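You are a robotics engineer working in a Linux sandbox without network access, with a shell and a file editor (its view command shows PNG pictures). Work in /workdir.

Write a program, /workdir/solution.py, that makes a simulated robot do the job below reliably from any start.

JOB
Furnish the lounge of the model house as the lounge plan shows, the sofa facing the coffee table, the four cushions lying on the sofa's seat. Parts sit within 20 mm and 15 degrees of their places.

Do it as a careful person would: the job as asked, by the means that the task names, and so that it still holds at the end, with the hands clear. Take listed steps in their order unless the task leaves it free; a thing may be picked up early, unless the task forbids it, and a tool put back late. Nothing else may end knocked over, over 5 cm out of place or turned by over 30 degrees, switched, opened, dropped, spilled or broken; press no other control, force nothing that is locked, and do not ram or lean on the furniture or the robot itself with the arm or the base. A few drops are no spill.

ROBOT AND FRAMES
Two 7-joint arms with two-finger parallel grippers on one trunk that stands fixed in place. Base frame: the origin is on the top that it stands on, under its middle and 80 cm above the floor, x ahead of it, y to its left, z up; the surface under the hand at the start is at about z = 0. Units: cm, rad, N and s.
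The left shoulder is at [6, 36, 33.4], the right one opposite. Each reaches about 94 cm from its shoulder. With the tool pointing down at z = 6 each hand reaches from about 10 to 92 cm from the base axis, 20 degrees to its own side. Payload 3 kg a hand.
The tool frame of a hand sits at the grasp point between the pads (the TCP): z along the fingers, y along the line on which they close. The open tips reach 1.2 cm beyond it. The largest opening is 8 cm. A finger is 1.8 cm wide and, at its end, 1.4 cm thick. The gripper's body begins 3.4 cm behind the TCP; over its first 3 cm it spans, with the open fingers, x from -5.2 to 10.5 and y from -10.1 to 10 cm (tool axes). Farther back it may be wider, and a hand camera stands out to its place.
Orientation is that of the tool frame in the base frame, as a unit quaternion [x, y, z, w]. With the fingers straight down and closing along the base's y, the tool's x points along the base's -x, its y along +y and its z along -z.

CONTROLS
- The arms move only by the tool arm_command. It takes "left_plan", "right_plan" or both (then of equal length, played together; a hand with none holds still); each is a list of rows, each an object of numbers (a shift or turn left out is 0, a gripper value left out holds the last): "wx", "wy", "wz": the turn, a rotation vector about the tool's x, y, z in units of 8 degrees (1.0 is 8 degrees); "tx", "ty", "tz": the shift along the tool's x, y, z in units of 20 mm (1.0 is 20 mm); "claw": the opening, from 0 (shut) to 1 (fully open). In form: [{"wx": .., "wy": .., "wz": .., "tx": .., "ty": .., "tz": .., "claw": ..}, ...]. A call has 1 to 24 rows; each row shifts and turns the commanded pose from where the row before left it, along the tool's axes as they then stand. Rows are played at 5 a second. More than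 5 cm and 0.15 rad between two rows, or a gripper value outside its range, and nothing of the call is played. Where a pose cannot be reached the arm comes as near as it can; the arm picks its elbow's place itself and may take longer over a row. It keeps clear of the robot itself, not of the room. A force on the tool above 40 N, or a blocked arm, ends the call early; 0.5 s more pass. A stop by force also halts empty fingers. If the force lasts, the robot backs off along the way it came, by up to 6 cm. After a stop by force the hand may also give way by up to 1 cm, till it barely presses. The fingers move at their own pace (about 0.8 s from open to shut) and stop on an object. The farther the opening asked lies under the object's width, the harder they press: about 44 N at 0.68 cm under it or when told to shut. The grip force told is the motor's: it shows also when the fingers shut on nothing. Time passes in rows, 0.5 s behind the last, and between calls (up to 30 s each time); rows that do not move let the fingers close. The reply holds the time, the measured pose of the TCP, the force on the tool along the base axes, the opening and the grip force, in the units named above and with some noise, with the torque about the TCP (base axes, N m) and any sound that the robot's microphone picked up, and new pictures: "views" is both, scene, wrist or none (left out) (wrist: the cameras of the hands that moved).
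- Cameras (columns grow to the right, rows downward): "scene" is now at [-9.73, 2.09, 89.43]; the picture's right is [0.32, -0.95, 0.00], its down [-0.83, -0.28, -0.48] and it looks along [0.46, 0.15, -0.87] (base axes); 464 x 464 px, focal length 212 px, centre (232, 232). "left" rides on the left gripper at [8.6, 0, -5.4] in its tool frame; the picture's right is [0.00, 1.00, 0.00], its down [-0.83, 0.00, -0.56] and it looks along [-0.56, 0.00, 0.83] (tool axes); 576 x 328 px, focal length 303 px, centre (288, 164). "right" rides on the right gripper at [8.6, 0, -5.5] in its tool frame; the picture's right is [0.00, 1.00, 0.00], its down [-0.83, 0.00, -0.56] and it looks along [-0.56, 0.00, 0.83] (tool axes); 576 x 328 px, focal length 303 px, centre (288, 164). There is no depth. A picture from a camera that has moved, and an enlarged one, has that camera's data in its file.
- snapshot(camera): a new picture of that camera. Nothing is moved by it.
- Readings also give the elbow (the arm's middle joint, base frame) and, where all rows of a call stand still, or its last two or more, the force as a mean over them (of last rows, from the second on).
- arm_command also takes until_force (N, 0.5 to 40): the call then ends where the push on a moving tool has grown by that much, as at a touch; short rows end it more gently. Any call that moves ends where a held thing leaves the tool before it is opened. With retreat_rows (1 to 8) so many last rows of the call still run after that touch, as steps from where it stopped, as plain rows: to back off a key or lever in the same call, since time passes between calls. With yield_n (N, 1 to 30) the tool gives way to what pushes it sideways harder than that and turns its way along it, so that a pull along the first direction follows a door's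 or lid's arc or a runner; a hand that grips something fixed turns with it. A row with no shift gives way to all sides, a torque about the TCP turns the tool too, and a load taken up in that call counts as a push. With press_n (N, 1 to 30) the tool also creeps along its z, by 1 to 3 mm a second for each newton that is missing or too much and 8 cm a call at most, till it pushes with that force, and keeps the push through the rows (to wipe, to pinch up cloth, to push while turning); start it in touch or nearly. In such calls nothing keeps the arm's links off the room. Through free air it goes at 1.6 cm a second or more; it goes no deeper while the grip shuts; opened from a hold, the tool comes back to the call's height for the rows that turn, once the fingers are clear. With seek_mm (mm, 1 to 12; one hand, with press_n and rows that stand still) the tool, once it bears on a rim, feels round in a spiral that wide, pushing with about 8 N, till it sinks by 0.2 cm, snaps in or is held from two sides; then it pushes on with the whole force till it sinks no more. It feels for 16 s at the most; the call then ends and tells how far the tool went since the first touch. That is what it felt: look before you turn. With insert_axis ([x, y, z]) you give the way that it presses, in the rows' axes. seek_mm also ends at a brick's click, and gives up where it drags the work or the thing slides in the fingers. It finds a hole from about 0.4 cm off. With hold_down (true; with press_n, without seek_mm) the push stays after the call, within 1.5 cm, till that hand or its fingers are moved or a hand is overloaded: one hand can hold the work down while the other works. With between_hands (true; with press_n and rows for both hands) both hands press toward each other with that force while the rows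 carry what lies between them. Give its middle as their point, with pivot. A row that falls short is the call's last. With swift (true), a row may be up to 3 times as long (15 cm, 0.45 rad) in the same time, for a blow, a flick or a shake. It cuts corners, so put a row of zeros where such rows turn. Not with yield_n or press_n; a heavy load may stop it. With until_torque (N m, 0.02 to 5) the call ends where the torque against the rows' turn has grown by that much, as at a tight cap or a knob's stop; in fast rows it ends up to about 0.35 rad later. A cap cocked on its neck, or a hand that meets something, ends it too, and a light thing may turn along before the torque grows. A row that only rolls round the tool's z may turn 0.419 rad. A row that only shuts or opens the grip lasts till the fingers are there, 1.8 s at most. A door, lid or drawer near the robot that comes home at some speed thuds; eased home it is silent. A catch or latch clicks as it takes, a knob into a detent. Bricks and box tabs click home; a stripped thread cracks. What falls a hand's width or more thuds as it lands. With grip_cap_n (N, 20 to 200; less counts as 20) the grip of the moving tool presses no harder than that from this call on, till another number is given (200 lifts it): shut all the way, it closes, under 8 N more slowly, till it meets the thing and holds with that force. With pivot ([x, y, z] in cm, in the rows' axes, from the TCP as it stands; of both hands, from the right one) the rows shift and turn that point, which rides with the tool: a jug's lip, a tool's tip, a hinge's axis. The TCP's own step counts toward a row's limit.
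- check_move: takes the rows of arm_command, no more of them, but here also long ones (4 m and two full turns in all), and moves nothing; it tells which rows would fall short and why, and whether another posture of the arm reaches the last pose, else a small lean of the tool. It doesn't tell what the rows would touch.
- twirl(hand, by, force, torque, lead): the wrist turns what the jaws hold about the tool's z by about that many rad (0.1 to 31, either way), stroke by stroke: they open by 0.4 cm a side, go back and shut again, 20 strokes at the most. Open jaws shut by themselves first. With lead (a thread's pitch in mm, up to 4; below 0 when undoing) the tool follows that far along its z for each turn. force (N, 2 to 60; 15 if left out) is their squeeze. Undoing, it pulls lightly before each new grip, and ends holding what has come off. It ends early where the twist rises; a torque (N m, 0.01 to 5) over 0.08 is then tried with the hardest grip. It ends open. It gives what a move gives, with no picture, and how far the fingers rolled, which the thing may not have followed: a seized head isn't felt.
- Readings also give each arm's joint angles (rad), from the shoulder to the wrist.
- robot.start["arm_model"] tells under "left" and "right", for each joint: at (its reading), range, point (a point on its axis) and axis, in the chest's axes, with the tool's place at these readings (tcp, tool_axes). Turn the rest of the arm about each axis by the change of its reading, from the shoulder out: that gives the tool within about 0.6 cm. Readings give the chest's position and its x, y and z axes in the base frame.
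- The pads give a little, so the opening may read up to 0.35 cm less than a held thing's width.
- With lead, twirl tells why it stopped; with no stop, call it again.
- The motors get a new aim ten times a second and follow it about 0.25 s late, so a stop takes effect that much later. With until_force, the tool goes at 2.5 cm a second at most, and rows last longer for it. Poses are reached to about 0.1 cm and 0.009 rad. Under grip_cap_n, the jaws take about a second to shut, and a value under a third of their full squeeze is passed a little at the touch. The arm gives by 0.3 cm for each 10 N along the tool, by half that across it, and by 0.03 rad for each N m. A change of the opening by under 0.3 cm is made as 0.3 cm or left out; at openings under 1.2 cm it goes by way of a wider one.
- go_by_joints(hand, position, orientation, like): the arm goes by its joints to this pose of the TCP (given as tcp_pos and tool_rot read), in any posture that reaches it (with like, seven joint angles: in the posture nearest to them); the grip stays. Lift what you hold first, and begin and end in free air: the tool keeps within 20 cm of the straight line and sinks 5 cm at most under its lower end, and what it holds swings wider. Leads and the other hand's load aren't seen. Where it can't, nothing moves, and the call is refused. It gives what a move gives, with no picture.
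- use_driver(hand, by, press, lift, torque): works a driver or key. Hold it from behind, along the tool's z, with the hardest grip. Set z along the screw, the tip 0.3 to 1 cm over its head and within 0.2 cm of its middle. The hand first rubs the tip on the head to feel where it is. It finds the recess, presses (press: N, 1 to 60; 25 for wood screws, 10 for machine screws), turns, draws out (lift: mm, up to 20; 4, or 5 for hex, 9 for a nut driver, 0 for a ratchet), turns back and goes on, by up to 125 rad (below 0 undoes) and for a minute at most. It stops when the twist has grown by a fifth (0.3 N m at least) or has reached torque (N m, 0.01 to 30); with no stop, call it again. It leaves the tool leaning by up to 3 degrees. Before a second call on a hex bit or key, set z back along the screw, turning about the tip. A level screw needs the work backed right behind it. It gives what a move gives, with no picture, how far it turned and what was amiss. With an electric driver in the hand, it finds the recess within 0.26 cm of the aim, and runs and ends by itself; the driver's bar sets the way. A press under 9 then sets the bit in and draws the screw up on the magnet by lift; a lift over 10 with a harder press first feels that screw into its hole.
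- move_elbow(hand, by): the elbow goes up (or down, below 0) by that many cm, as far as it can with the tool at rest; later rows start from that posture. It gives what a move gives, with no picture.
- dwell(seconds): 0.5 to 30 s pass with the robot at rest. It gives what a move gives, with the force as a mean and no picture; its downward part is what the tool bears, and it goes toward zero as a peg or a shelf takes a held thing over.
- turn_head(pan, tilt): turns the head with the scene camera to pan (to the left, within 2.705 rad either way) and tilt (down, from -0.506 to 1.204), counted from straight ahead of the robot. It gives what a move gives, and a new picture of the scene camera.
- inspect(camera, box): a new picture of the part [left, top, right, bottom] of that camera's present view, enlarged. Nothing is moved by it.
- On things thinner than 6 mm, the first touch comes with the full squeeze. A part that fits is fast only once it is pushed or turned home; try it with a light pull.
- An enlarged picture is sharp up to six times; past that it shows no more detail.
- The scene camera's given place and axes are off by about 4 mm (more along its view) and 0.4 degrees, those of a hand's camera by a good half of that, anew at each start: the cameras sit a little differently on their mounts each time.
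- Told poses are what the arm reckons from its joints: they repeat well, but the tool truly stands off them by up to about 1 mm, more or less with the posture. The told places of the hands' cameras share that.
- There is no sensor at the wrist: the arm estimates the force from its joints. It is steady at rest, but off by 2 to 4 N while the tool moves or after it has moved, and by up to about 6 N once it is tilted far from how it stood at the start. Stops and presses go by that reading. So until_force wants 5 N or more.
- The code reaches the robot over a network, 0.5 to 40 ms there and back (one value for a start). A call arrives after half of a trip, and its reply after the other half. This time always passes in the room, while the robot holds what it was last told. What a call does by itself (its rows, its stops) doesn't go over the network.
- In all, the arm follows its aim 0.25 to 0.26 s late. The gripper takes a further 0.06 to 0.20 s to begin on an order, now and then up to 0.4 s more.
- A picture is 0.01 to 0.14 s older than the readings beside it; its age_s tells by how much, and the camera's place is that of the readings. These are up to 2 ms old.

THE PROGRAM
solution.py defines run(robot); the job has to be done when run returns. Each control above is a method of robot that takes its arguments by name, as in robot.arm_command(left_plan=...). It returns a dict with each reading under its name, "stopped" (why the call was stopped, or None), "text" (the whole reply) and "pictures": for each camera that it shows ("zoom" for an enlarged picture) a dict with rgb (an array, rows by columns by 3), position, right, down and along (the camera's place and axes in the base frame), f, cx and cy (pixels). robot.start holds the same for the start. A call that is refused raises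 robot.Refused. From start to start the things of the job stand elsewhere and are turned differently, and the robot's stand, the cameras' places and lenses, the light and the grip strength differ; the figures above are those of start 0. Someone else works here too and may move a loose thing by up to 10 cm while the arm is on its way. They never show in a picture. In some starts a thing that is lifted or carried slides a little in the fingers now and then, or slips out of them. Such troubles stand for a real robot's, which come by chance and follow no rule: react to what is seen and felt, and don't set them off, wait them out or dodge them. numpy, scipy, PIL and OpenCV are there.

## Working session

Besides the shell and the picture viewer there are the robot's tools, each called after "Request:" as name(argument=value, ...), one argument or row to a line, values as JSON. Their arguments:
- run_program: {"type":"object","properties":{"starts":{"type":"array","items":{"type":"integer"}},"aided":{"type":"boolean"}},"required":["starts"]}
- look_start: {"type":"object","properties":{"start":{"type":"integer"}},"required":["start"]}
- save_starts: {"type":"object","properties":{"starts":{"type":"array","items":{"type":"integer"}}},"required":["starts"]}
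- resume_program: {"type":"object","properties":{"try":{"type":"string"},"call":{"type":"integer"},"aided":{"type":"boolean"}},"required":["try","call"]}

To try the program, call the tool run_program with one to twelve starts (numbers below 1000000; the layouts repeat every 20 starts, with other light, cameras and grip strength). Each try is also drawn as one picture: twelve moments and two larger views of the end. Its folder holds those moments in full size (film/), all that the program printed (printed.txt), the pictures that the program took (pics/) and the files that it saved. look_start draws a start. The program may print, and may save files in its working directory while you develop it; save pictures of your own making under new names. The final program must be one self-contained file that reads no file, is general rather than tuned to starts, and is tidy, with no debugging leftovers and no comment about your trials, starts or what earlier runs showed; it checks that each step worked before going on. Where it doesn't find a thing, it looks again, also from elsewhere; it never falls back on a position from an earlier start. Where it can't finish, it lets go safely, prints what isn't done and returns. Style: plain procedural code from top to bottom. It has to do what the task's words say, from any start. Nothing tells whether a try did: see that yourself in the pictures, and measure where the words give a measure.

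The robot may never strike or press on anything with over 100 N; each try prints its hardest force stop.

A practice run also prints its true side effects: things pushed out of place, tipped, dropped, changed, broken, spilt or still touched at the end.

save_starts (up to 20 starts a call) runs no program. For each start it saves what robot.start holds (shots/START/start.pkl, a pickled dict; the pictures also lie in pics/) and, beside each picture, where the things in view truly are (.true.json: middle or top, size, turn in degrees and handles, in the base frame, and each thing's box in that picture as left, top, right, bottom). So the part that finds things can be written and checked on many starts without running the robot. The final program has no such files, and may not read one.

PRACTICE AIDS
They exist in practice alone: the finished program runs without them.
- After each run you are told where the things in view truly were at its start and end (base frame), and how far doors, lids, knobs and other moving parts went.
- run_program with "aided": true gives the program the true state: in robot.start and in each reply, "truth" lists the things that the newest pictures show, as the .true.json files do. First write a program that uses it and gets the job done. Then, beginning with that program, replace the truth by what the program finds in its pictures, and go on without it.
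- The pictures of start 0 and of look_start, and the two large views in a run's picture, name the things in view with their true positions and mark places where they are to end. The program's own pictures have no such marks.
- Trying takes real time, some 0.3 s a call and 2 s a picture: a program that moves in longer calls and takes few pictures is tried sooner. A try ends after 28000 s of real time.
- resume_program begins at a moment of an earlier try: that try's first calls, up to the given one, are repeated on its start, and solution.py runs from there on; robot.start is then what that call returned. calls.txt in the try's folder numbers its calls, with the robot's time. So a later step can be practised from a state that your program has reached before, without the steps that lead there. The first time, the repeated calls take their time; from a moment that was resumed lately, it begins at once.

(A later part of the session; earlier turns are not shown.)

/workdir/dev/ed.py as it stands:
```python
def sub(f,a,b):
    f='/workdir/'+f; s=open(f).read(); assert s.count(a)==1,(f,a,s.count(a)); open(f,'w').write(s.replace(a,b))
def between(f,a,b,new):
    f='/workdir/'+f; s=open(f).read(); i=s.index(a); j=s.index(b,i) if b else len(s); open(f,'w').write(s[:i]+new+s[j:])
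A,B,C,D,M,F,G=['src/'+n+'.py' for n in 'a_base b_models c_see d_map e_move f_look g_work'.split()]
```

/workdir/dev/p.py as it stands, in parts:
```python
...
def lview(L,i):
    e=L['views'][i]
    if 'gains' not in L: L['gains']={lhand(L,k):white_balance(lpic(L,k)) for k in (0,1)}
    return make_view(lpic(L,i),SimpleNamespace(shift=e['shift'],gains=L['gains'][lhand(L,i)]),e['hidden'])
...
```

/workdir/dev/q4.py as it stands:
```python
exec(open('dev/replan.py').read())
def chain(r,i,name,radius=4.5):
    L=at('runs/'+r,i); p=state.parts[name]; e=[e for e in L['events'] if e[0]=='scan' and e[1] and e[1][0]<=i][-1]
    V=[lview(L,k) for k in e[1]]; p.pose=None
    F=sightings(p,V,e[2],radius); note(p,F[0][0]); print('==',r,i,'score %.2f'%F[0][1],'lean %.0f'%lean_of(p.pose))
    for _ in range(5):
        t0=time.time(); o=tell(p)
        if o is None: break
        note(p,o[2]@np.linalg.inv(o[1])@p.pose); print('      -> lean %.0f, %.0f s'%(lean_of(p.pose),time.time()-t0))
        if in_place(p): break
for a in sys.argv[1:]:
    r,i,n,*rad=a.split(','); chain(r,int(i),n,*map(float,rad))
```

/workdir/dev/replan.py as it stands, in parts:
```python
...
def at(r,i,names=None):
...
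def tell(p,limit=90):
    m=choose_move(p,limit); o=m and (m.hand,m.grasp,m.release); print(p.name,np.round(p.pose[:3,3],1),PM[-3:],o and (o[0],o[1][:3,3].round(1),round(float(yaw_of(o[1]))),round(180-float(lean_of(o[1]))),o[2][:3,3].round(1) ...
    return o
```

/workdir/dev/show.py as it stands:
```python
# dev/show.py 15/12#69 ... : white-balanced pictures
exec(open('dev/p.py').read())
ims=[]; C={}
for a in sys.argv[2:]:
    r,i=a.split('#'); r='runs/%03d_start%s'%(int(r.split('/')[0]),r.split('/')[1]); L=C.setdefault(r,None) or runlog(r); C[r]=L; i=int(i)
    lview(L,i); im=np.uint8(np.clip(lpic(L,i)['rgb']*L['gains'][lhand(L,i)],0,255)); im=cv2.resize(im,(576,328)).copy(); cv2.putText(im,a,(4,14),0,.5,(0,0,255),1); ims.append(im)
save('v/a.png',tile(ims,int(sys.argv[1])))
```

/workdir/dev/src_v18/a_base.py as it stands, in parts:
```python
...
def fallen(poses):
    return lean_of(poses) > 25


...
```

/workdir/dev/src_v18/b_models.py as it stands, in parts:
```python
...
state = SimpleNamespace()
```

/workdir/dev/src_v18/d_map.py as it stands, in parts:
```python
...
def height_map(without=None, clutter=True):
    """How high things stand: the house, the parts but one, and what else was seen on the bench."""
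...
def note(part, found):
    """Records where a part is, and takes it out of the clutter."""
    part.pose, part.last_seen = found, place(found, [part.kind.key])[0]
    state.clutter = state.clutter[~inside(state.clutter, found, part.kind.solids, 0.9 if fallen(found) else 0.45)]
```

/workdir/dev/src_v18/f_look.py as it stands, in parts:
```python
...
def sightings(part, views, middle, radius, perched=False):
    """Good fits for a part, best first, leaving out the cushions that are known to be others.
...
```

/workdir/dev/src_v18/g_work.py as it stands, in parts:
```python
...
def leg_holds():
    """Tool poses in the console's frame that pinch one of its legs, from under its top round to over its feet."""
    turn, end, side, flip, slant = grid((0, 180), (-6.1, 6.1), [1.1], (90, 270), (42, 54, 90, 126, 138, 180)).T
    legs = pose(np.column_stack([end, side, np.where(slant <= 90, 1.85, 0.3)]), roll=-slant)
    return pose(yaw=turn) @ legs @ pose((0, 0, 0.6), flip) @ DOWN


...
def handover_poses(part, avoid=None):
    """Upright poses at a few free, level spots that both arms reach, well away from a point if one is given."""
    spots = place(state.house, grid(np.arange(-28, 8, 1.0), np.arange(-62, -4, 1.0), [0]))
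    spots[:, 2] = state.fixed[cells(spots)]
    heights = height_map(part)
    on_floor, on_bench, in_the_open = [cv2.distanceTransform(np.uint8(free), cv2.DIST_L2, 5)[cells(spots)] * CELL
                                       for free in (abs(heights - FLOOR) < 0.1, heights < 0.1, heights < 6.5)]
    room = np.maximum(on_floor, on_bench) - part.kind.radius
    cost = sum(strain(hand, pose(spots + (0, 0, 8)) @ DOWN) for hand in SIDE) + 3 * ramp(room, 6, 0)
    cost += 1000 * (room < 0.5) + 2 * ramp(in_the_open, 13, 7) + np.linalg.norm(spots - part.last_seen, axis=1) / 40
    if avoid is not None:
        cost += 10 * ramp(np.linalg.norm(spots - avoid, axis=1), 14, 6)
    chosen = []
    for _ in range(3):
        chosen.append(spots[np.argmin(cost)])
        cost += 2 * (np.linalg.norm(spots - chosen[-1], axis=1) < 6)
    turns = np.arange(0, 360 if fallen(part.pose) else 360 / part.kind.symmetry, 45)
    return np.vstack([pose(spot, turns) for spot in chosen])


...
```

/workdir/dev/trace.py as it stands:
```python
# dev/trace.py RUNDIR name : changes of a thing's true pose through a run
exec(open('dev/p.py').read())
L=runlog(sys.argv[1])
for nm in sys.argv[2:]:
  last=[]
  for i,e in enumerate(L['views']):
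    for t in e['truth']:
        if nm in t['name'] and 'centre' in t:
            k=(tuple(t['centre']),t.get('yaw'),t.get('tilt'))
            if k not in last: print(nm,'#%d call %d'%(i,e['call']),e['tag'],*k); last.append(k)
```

```bash
cd /workdir && R=runs/054_start191; grep -a "plan co\|MOVED co\|STOP.*left the\|SOUND" $R/log.txt | cut -c1-160; python3 dev/trace.py $R coffee console; grep -a -A12 "plan console" $R/log.txt | head -50 | cut -c1-150
```

```text
[ 72]  plan coffee table direct/via [17.8, 28.7, 33.7] NONE
[296]  plan console direct/via [7.0, 10.8] left pick [31.4, 14.9, 3.6] yaw -15 lean 0 drop [40.9, 39.5, 4.8] yaw -0 lean 0
[310] MOVED console False t=840 clock 951
[340]  plan console direct/via [156.9, 21.7] NONE
[370]  plan coffee table direct/via [59.7, 20.5, 25.5] NONE
[384]  plan console direct/via [19.2, 20.3] right pick [17.0, 14.1, 3.8] yaw 82 lean 42 drop [28.6, 8.8, 2.7] yaw 135 lean 48
[388] MOVED console False t=989 clock 1066
[403]  plan console direct/via [42.3, 44.4] NONE
[438]  plan coffee table direct/via [64.4, 27.2, 32.2] left pick [32.1, -0.2, 1.2] yaw -35 lean 0 drop [34.0, -3.0, 1.2] yaw 10 lean 0
[458] MOVED coffee table False t=1132 clock 1187
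[469]  plan coffee table direct/via [19.4, 20.6, 25.6] left pick [32.7, -3.1, 1.5] yaw -170 lean 48 drop [31.2, -3.0, 3.3] yaw 180 lean 36
[490] MOVED coffee table False t=1208 clock 1250
[506]  plan coffee table direct/via [6.6, 9.1, 14.1] left pick [30.1, -2.9, 2.2] yaw 180 lean 40 drop [35.3, -3.0, 2.5] yaw 180 lean 30
[527] MOVED coffee table False t=1286 clock 1323
[543]  plan coffee table direct/via [2.6, 5.6, 10.6] left pick [35.0, -2.0, 2.0] yaw -92 lean 0 drop [38.0, 54.2, 3.2] yaw -0 lean 0
[565] MOVED coffee table True t=1361 clock 1395
[579]  plan console direct/via [154.6, 18.3] right pick [29.5, 14.8, 4.0] yaw 82 lean 0 drop [23.5, -0.2, 4.0] yaw 37 lean 0
[601] MOVED console False t=1438 clock 1462
[612]  plan console direct/via [122.1, 19.8] right pick [23.4, -0.3, 4.0] yaw 36 lean 0 drop [14.8, 10.2, 4.0] yaw 171 lean 0
[634] MOVED console False t=1519 clock 1529
[649]  plan console direct/via [16.3, 18.8] left pick [15.7, -2.1, 3.8] yaw 171 lean 42 drop [19.1, 3.9, 2.7] yaw -90 lean 48
[672] MOVED console False t=1616 clock 1612
[690]  plan console direct/via [6.8, 10.4] right pick [19.0, 6.2, 2.5] yaw 90 lean 47 drop [9.4, 9.1, 2.7] yaw -135 lean 32
[714] MOVED console False t=1690 clock 1695
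[758]  plan console direct/via [25.5, 18.9] right pick [18.0, 11.4, 4.0] yaw 95 lean 0 drop [16.3, 11.0, 4.0] yaw -175 lean 0
[780] MOVED console False t=1814 clock 1815
[797]  plan console direct/via [122.1, 19.5] right pick [16.4, 11.0, 4.0] yaw -175 lean 0 drop [24.4, 1.0, 4.0] yaw 50 lean 0
[820] MOVED console False t=1904 clock 1905
[830]  plan console direct/via [143.8, 41.7] NONE
[868]  plan console direct/via [43.3, 19.8] right pick [24.3, 0.8, 4.0] yaw 50 lean 0 drop [12.3, 10.0, 4.0] yaw -175 lean 0
[891] MOVED console False t=2041 clock 2028
[911]  plan console direct/via [15.7, 19.7] left pick [16.2, -1.8, 3.8] yaw -175 lean 42 drop [22.1, 4.9, 2.7] yaw -90 lean 48
[934] MOVED console False t=2135 clock 2124
[952]  plan console direct/via [8.1, 22.1] right pick [22.1, 7.2, 2.4] yaw 90 lean 47 drop [42.5, 24.9, 3.9] yaw 45 lean 32
[975] MOVED console False t=2214 clock 2204
[990]  plan console direct/via [6.5, 10.0] left pick [40.2, 28.3, 4.8] yaw -45 lean 0 drop [40.9, 39.4, 4.8] yaw -0 lean 0
[1010] MOVED console True t=2271 clock 2260
coffee #139 call 601 glance console (38.9, 54.3, 2.3) -90.0 0
console #139 call 601 glance console (19.0, 4.0, 2.0) 36.0 178
console #145 call 634 glance console (15.1, 4.2, 1.9) 171.0 180
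console #151 call 672 glance console (13.0, 5.8, 1.2) -90.0 90
console #157 call 714 glance console (12.1, 9.7, 1.9) -85.0 180
console #177 call 820 glance console (18.9, 3.9, 2.1) -130.0 178
console #201 call 934 glance console (16.0, 6.7, 1.2) 91.0 90
console #207 call 975 glance console (38.8, 29.7, 3.1) -135.0 0
console #213 call 1010 glance console (38.7, 39.4, 3.1) -90.0 0
[296]  plan console direct/via [7.0, 10.8] left pick [31.4, 14.9, 3.6] yaw -15 lean 0 drop [40.9, 39.5, 4.8] yaw -0 lean 0
[299]   glance console #68 0.80 at [29.5, 15.4, 0.0] (no truth) 
[304]   lower stop -0.03 F [1.8, 0.1, -1.9]
[310]   pick FAILED w 8.0
[310] MOVED console False t=840 clock 951
[320]  scan [29.5, 15.4, 3.7] 1.4 0 views [69, 70, 71, 72]
[320]    search console table 0.30; 0.28
[320]    search PERCHED console table 0.35; 0.30
[330]  scan [29.5, 15.4, 3.7] 1 0 views [73, 74, 75, 76]
[330]    search console table 0.75 at [23.3, 14.6, 3.7] (no truth); 0.57
[340]  scan [23.3, 14.6, 0.0] 1.4 30 views [77, 78, 79, 80]
[340]    search console table 0.75 at [23.3, 14.7, 3.7] (no truth); 0.57
[340]  plan console direct/via [156.9, 21.7] NONE
[350]  scan [29.0, 32.0, 1.2] 1 0 views [81, 82, 83, 84]
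[350] HOUSE CHECK 0.92 [39.98, 55.98, 0.0] -0.11 was [40.01, 56.0, 0.0] -0.06
[360]  scan [40.0, 46.0, 3.0] 1.4 90 views [85, 86, 87, 88]
[360]    search floor lamp 0.72 at [49.1, 39.2, 1.2] (no truth); 0.33
[360]    search grey sofa 0.85 at [38.9, 45.7, 1.2] (no truth); 0.68
[360]    search cushion 0.71 at [44.5, 47.1, 3.3] (no truth) tint 0.19; 0.44; 0.42; 0.39; 0.37; 0.36
[360]    search cushion 0.66 at [40.8, 47.2, 3.3] (no truth) tint 0.03; 0.46; 0.44; 0.44; 0.42; 0.42
[360]    search cushion 0.73 at [36.9, 47.3, 3.3] (no truth) tint 0.03; 0.45; 0.45; 0.43; 0.43; 0.43
[360]    search cushion 0.77 at [33.1, 47.1, 3.3] (no truth) tint 0.20; 0.50; 0.49; 0.47; 0.45; 0.44
[370]  scan [32.1, -0.1, 0.0] 2.0 0 views [89, 90, 91, 92]
[370]    search coffee table 0.86 at [32.1, -0.1, 2.1] (no truth); 0.50
[370]  plan coffee table direct/via [59.7, 20.5, 25.5] NONE
--
[384]  plan console direct/via [19.2, 20.3] right pick [17.0, 14.1, 3.8] yaw 82 lean 42 drop [28.6, 8.8, 2.7] yaw 135 lean 48
[388]   glance console #97 0.49 at [23.3, 14.9, 3.7] (no truth) REJECTED
[388]   pick FAILED w 7.95
[388] MOVED console False t=989 clock 1066
[403]  scan [23.3, 14.7, 0.0] 1.4 0 views [98, 99, 100, 101]
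[403]    search console table 0.76 at [23.3, 14.7, 3.7] (no truth); 0.55
[403]  plan console direct/via [42.3, 44.4] NONE
[417]  scan [29.0, 32.0, 1.2] 1 0 views [102, 103, 104, 105]
[417] HOUSE CHECK 0.92 [39.98, 55.95, 0.0] -0.16 was [40.01, 56.0, 0.0] -0.06
[427]  scan [40.0, 46.0, 3.0] 1.4 90 views [106, 107, 108, 109]
[427]    search floor lamp 0.72 at [49.1, 39.1, 1.2] (no truth); 0.34
[427]    search grey sofa 0.86 at [38.9, 45.7, 1.2] (no truth); 0.61
[427]    search cushion 0.71 at [44.5, 47.1, 3.3] (no truth) tint 0.19; 0.44; 0.42; 0.40; 0.39; 0.38
[427]    search cushion 0.65 at [40.8, 47.2, 3.3] (no truth) tint 0.03; 0.49; 0.44; 0.44; 0.44; 0.43
[427]    search cushion 0.74 at [36.9, 47.3, 3.3] (no truth) tint 0.03; 0.45; 0.45; 0.45; 0.45; 0.44
[427]    search cushion 0.76 at [33.2, 47.1, 3.3] (no truth) tint 0.20; 0.52; 0.49; 0.48; 0.45; 0.38
[437]  scan [32.1, -0.1, 0.0] 2.0 0 views [110, 111, 112, 113]
[437]    search coffee table 0.84 at [32.1, -0.2, 2.1] (no truth); 0.57
[438]  plan coffee table direct/via [64.4, 27.2, 32.2] left pick [32.1, -0.2, 1.2] yaw -35 lean 0 drop [34.0, -3.0, 1.2] yaw 10 lean 0
--
[579]  plan console direct/via [154.6, 18.3] right pick [29.5, 14.8, 4.0] yaw 82 lean 0 drop [23.5, -0.2, 4.0] yaw 37 lean 0
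[583]   glance console #138 0.85 at [23.4, 14.7, 3.7] (no truth) 
[588]   lower stop -0.06 F [0.3, 0.7, 0.2]
[589]   pick ok w 0.14
```

```bash
cd /workdir && R=runs/054_start191; awk -F'[][]' '{n=$2+0; if ((n>=601 && n<=612)||(n>=672 && n<=760)) print}' $R/log.txt | cut -c1-150 | grep -v "cushion\|sofa\|lamp\|coffee"; sed -n 515,526p $R/calls.txt; python3 dev/show.py 3 54/191#64 54/191#68 54/191#69 54/191#156 54/191#157 54/191#158
```

```text
[601]   glance console #139 0.83 err 0.02,0.02,-0.15 yaw 0 lean 180/178 
[601] MOVED console False t=1438 clock 1462
[611]  scan [19.0, 4.0, 0.0] 1.4 0 views [140, 141, 142, 143]
[611]    search console table 0.73 err -0.10,-0.01,-0.15 yaw 0 lean 180/178; 0.55
[612]  plan console direct/via [122.1, 19.8] right pick [23.4, -0.3, 4.0] yaw 36 lean 0 drop [14.8, 10.2, 4.0] yaw 171 lean 0
[672]   glance console #151 0.81 err 0.06,0.16,0.01 yaw -2 lean 90/90 
[672] MOVED console False t=1616 clock 1612
[676]    BYJOINTS left [32.0, 62.05, 59.86] [0.958, -1.121, -0.672, 1.785, -0.771, 2.208, 0.627]
[686]  scan [13.0, 7.8, 1.2] 1.4 0 views [152, 153, 154, 155]
[686]    search console table 0.78 err -0.12,-0.03,-0.26 yaw -0 lean 89/90; 0.67
[690]  plan console direct/via [6.8, 10.4] right pick [19.0, 6.2, 2.5] yaw 90 lean 47 drop [9.4, 9.1, 2.7] yaw -135 lean 32
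[695]   glance console #156 0.90 err 0.02,0.19,-0.26 yaw 1 lean 89/90 
[700]   lower stop -0.04 F [2.9, 0.1, -0.1]
[701]   pick ok w 0.0
[704]   carry True w 0.0 at [9.3, 9.2, 4.5]
[707]   lower stop 0.06 F [0.0, 1.2, -0.1]
[714]   glance console #157 0.19 err 1.02,-5.79,0.12 yaw -46 lean 10/180 REJECTED
[714] MOVED console False t=1690 clock 1695
[718]    BYJOINTS right [32.09, -61.97, 60.04] [-2.463, 0.929, 2.445, 1.817, -0.609, 2.035, 0.431]
[729]  scan [12.6, 3.6, 3.6] 1.4 0 views [158, 159, 160, 161]
[729]    search console table 0.52; 0.33
[729]    search PERCHED console table 0.55 err -0.06,-0.44,-0.10 yaw 2 lean 76/180; 0.29
[743]  scan [12.6, 3.6, 3.6] 1 0 views [162, 163, 164, 165]
[743]    search console table 0.74 err -0.06,0.00,-0.05 yaw -0 lean 180/180; 0.55
[757]  scan [12.0, 9.7, 0.0] 1.4 30 views [166, 167, 168, 169]
[757]    search console table 0.74 err -0.07,0.04,-0.05 yaw 0 lean 180/180; 0.49
[758]  plan console direct/via [25.5, 18.9] right pick [18.0, 11.4, 4.0] yaw 95 lean 0 drop [16.3, 11.0, 4.0] yaw -175 lean 0
515 931.8 s arm_command
516 937.1 s arm_command
517 939.8 s arm_command
518 942.7 s arm_command
519 944.9 s arm_command
520 946.0 s arm_command
521 947.5 s arm_command
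522 948.8 s arm_command
523 949.5 s arm_command
524 950.8 s arm_command
525 951.0 s check_move
526 953.1 s arm_command
```

View /workdir/v/a.png

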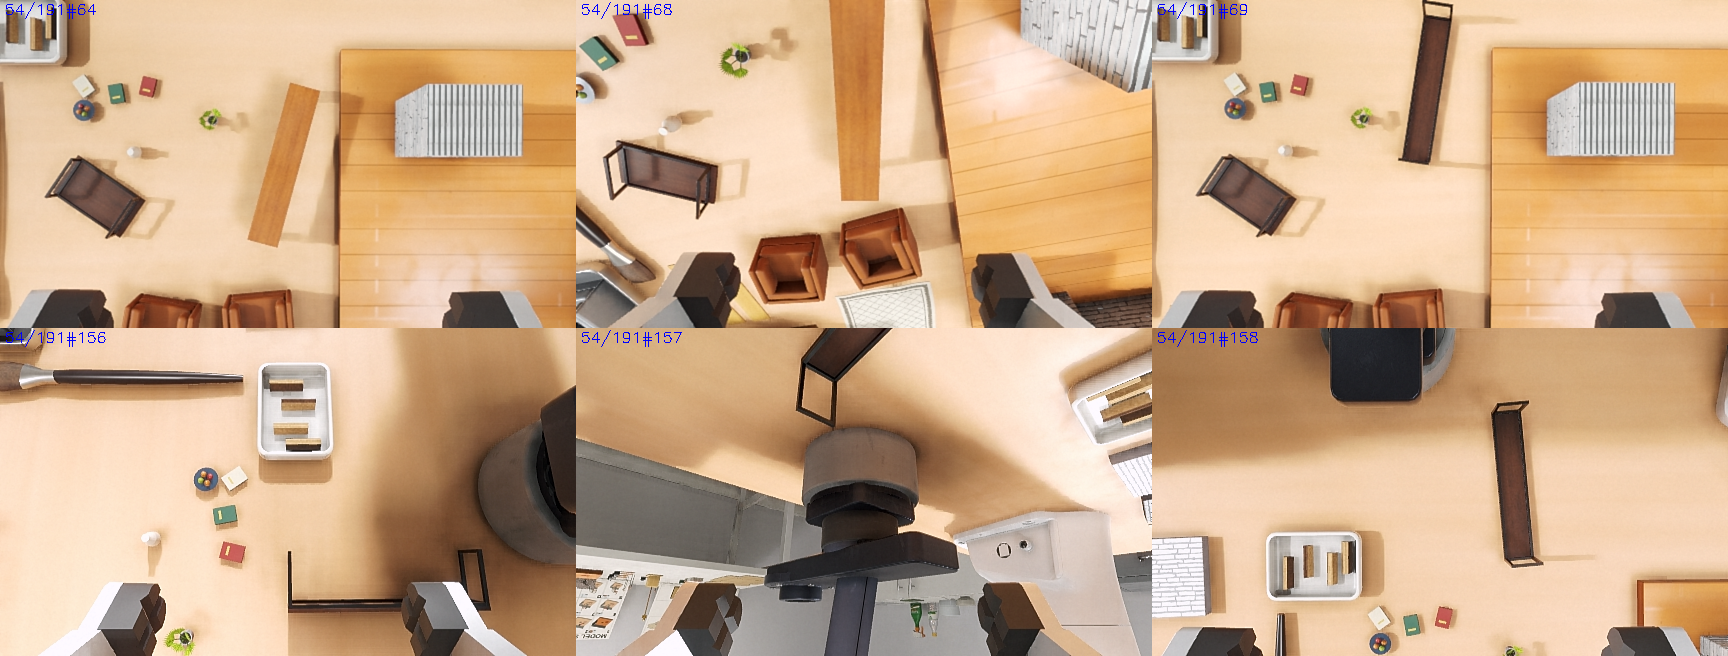

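```bash
cd /workdir && python3 - <<'E'
exec(open('dev/ed.py').read())
sub(G,'np.where(slant <= 90, 1.85, 0.3)','np.where(slant <= 90, 1.45, 0.3)')
E
grep -a "scan" runs/054_start191/log.txt | awk -F'[][]' '{n=$2+0; if (n>=575 && n<=915) print}' | cut -c1-90 | tr '\n' ';'; echo; timeout 500 python3 dev/q5.py 054_start191,140,console 054_start191,178,console | cut -c1-150
```

```text
[575]  scan [23.3, 14.7, 0.0] 1.4 0 views [134, 135, 136, 137];[611]  scan [19.0, 4.0, 0.0] 1.4 0 views [140, 141, 142, 143];[645]  scan [15.1, 4.4, 0.0] 1.4 0 views [146, 147, 148, 149];[686]  scan [13.0, 7.8, 1.2] 1.4 0 views [152, 153, 154, 155];[729]  scan [12.6, 3.6, 3.6] 1.4 0 views [158, 159, 160, 161];[743]  scan [12.6, 3.6, 3.6] 1 0 views [162, 163, 164, 165];[757]  scan [12.0, 9.7, 0.0] 1.4 30 views [166, 167, 168, 169];[796]  scan [17.9, 5.2, 0.0] 1.4 0 views [172, 173, 174, 175];[830]  scan [19.0, 4.0, 0.0] 1.4 0 views [178, 179, 180, 181];[843]  scan [29.0, 32.0, 1.2] 1 0 views [182, 183, 184, 185];[853]  scan [40.0, 46.0, 3.0] 1.4 90 views [186, 187, 188, 189];[863]  scan [18.9, 3.9, 0.0] 1.4 0 views [190, 191, 192, 193];[907]  scan [14.1, 4.3, 0.0] 1.4 0 views [196, 197, 198, 199];
== 054_start191 140 [18.9  4.   3.7] lean 180
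   [14.4  8.3  4. ] axis [ 0.  0. -1.] c 0 fingers 0 body 0/0 worst [22.3  1.3  7.4] -3.7 strain [104, 0]
   [14.4  8.3  4. ] axis [-0. -0. -1.] c 0 fingers 0 body 0/0 worst [16.3  9.6  7.4] -3.7 strain [103, 0]
   [21.6 -1.6  4. ] axis [-0. -0. -1.] c 0 fingers 0 body 0/0 worst [17.4  8.1  7.4] -3.7 strain [0, 0]
   [21.6 -1.6  4. ] axis [ 0.  0. -1.] c 0 fingers 0 body 0/0 worst [23.5 -0.2  7.4] -3.7 strain [101, 0]
   [23.4 -0.3  4. ] axis [-0. -0. -1.] c 0 fingers 0 body 0/0 worst [15.5  6.7  7.4] -3.7 strain [0, 0]
   [16.2  9.6  4. ] axis [-0. -0. -1.] c 0 fingers 0 body 0/0 worst [22.3  1.3  7.4] -3.7 strain [104, 0]
   [16.2  9.6  4. ] axis [-0. -0. -1.] c 0 fingers 0 body 0/0 worst [14.3  8.2  7.4] -3.7 strain [103, 0]
   [23.4 -0.3  4. ] axis [-0. -0. -1.] c 0 fingers 0 body 0/0 worst [23.4 -0.3  7.4] -3.7 strain [1, 0]
   [14.1  8.   3.8] axis [ 0.5  0.4 -0.7] c 3 fingers 0 body 0/0 worst [9.7 2.4 3.4] -3.4 strain [104, 107]
   [21.3 -1.8  3.8] axis [ 0.5  0.4 -0.7] c 3 fingers 0 body 0/0 worst [15.7 -5.9  3.4] -2.2 strain [1, 5]
   [23.7 -0.   3.8] axis [-0.5 -0.4 -0.7] c 3 fingers 0 body 0/0 worst [28.1  5.6  3.4] -3.4 strain [1, 0]
   [16.5  9.8  3.8] axis [-0.5 -0.4 -0.7] c 3 fingers 0 body 0/0 worst [20.9 15.5  3.4] -3.4 strain [103, 0]
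   [14.1  8.   3.8] axis [ 0.5  0.4 -0.7] c 3 fingers 0 body 0/0 worst [ 6.3 -0.5  0.1] -0.1 strain [105, 107]
   [23.7 -0.   3.8] axis [-0.5 -0.4 -0.7] c 3 fingers 0 body 0/0 worst [31.5  8.5  0.1] -0.1 strain [0, 0]
  spots [[15.0, 4.0, 0.0], [39.0, 30.0, 1.2], [45.0, 31.0, 1.2]]
== 054_start191 178 [18.9  3.9  3.7] lean 180
   [13.5  6.9  4. ] axis [-0. -0. -1.] c 0 fingers 0 body 0/0 worst [13.5  6.9  7.4] -3.7 strain [103, 0]
   [24.3  0.9  4. ] axis [-0. -0. -1.] c 0 fingers 0 body 0/0 worst [16.3  7.4  7.4] -3.7 strain [0, 0]
   [22.9 -0.8  4. ] axis [-0. -0. -1.] c 0 fingers 0 body 0/0 worst [14.9  5.7  7.4] -3.7 strain [0, 0]
   [22.9 -0.8  4. ] axis [ 0.  0. -1.] c 0 fingers 0 body 0/0 worst [23.7  0.1  7.4] -3.7 strain [101, 0]
   [14.9  8.6  4. ] axis [-0. -0. -1.] c 0 fingers 0 body 0/0 worst [14.9  8.6  7.4] -3.7 strain [103, 0]
   [24.3  0.9  4. ] axis [-0. -0. -1.] c 0 fingers 0 body 0/0 worst [24.3  0.9  7.4] -3.7 strain [101, 0]
   [22.7 -1.1  3.8] axis [ 0.4  0.5 -0.7] c 3 fingers 0 body 0/0 worst [19.1 -7.1  3.4] -2.5 strain [0, 5]
   [15.1  9.   3.8] axis [-0.4 -0.5 -0.7] c 3 fingers 0 body 0/0 worst [17.9 15.6  3.4] -3.4 strain [106, 0]
   [24.6  1.3  3.8] axis [-0.4 -0.5 -0.7] c 3 fingers 0 body 0/0 worst [28.9  2.9  4.8] -3.3 strain [101, 0]
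   [24.6  1.3  3.8] axis [-0.4 -0.5 -0.7] c 3 fingers 0 body 0/0 worst [30.  11.5  0.1] -0.1 strain [0, 0]
   [15.2  9.   3.8] axis [-0.5 -0.6 -0.6] c 4 fingers 0 body 0/0 worst [24.4 25.6 10.5] -1.4 strain [104, 0]
   [24.6  1.3  3.8] axis [-0.5 -0.6 -0.6] c 4 fingers 0 body 0/0 worst [30.4  5.2  1.9] -1.9 strain [101, 0]
   [15.1  9.   3.8] axis [-0.4 -0.5 -0.7] c 3 fingers 0 body 2/2 worst [20.5 19.2  0.1] -0.1 strain [105, 0]
   [22.6 -1.1  3.8] axis [ 0.5  0.6 -0.6] c 4 fingers 0 body 2/2 worst [19.2 -6.9  1.9] -1.2 strain [0, 5]
  spots [[39.0, 30.0, 1.2], [45.0, 31.0, 1.2], [39.0, 30.0, 1.2]]
```

```bash
cd /workdir && python3 - <<'E'
exec(open('dev/ed.py').read())
sub(G,'''    heights = height_map(part)
    on_floor''','''    heights, bare = height_map(part), 0.55 if fallen(part.pose) and part.kind.radius > 2 else 0.1
    on_floor''')
sub(G,'< 0.1, heights < 0.1, heights < 6.5','< 0.1, heights < bare, heights < 6.5')
sub(G,'''well away from a point if one is given."""''','''well away from a point if one is given.

    A fallen table needs so much room that flat things on the bench are put up with."""''')
E
cat > dev/q9.py <<'E'
exec(open('dev/q4.py').read().split('for a in sys')[0])
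for a in sys.argv[1:]:
    r,i,name,*rad=a.split(','); i=int(i)
    L=at('runs/'+r,i); p=state.parts[name]; e=[e for e in L['events'] if e[0]=='scan' and e[1] and e[1][0]<=i][-1]
    V=[lview(L,k) for k in e[1]]; p.pose=None; note(p,sightings(p,V,e[2],float(rad[0]) if rad else 4.5)[0][0])
    print(r,i,handover_poses(p)[::8,:3,3].round().tolist()); tell(p)
E
timeout 570 python3 dev/q9.py 054_start191,134,console 054_start191,140,console 054_start191,152,console 054_start191,166,console 054_start191,178,console 053_start186,94,console,16 053_start186,109,console 053_start195,175,console "052_start191,330,coffee table"
```

```text
054_start191 134 [[33.0, -4.0, 0.0], [34.0, 8.0, 0.0], [20.0, 6.0, 0.0]]
console [23.3 14.6  3.7] [15.7, 155.1, 19.3] ('right', array([29.5, 14.8,  4. ]), 82, 0, array([37.5, -8.2,  4. ]), 37, 0)
054_start191 140 [[33.0, -4.0, 0.0], [34.0, 8.0, 0.0], [19.0, 4.0, 0.0]]
console [18.9  4.   3.7] [119.9, 117.9, 19.4] ('right', array([16.2,  9.6,  4. ]), 36, 0, array([35. ,  1.9,  4. ]), -9, 0)
054_start191 152 [[33.0, -4.0, 0.0], [34.0, 8.0, 0.0], [19.0, 4.0, 0.0]]
console [12.9  3.9  0.8] [6.1, 6.3, 9.7] ('right', array([19. ,  5.8,  2.3]), 90, 47, array([20.1, 10.1,  2.3]), 180, 32)
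054_start191 166 [[33.0, -5.0, 0.0], [34.0, 8.0, 0.0], [19.0, 4.0, 0.0]]
console [12.   9.7  3.7] [20.0, 19.5, 19.9] ('left', array([18.2,  8.7,  3.8]), -85, 54, array([23.3, -0.3,  2.8]), -135, 36)
054_start191 178 [[33.0, -4.0, 0.0], [34.0, 9.0, 0.0], [33.0, -4.0, 0.0]]
console [18.9  3.9  3.7] [18.6, 22.1, 20.5] ('right', array([13.5,  6.9,  4. ]), -129, 0, array([38.4, -7. ,  4. ]), 51, 0)
053_start186 94 [[23.0, 3.0, 0.0], [36.0, 6.0, 0.0], [17.0, 4.0, 0.0]]
console [37.5  8.4  3.7] [119.4, 16.4, 18.9] ('left', array([31.3,  7.6,  3.8]), -97, 54, array([23. , -3.1,  2.8]), 0, 36)
053_start186 109 [[23.0, 4.0, 0.0], [44.0, 26.0, 1.0], [37.0, 6.0, 0.0]]
console [46.3 28.5  4.9] [258.5, 266.4, 20.3] ('left', array([42.5, 33.4,  5.2]), 48, 0, array([29.2,  3.2,  4. ]), -87, 0)
053_start195 175 [[44.0, 2.0, 1.0], [44.0, 2.0, 1.0], [50.0, 1.0, 1.0]]
console [44.4  1.7  2.3] [252.0, 252.4, 29.5] ('right', array([40.1, -2.7,  3.9]), -45, 35, array([48.4,  6.4,  4. ]), 135, 35)
052_start191 330 [[34.0, 7.0, 0.0], [31.0, -3.0, 0.0], [34.0, 7.0, 0.0]]
coffee table [32.1 -0.2  2.1] [18.2, 23.8, 28.8] ('right', array([31. ,  0.5,  1.5]), 146, 48, array([30.2, -3. ,  3.3]), 180, 36)
```

```bash
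cd /workdir && ls && ls dev && cat dev/build.sh && wc -l src/*.py && cp -r src dev/src_v19 && ls runs | tail -20
```

```text
__pycache__
dev
pics
runs
shots
show_true.py
solution.py
src
start0
v
arm.py
arm2.py
arm3.py
ba.pkl
ba.py
brief.sh
build.sh
cmap.py
col2.py
col3.pkl
col3.py
cols.py
crops.py
debug.py
e1.py
ed.py
ends.py
exp_palm.py
exp_palm2.py
fc.pkl
final.py
fitbody.py
h.pkl
h.py
h2.py
h3.py
hand.py
handpic.py
inject.py
inject2.py
inject3.py
jumps.py
lib0.py
lib1.py
mont.py
p.py
palmfit.py
plan.py
plantest.py
q1.py
q2.py
q3.py
q4.py
q5.py
q6.py
q7.py
q8.py
q9.py
replan.py
seed.py
seed2.py
seed3.py
seq.py
short.sh
show.py
sofaroute.py
src_v1
src_v10
src_v11
src_v12
src_v13
src_v14
src_v15
src_v16
src_v17
src_v18
src_v2
src_v3
src_v4
src_v5
src_v6
src_v7
src_v8
src_v9
story.sh
sweep.py
t1.py
t2.py
t3.py
t4.py
t5.py
t6.py
tilt.py
topple.py
trace.py
u.py
un.py
up.py
vase.py
vase2.py
vase3.py
yawbias.py
#!/bin/bash
cd /workdir; cat src/*.py > solution.py
[ -n "$1" ] && cat dev/debug.py >> solution.py
python3 -m py_compile solution.py && wc -l solution.py
   94 src/a_base.py
  206 src/b_models.py
  170 src/c_see.py
   69 src/d_map.py
  175 src/e_move.py
  194 src/f_look.py
  376 src/g_work.py
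 1284 total
049_start203
049_start206
049_start207
049_start218
049_start219
050_start203
051_start203
052_start180
052_start181
052_start189
052_start191
052_start194
052_start198
053_start181
053_start183
053_start186
053_start194
053_start195
053_start199
054_start191
```

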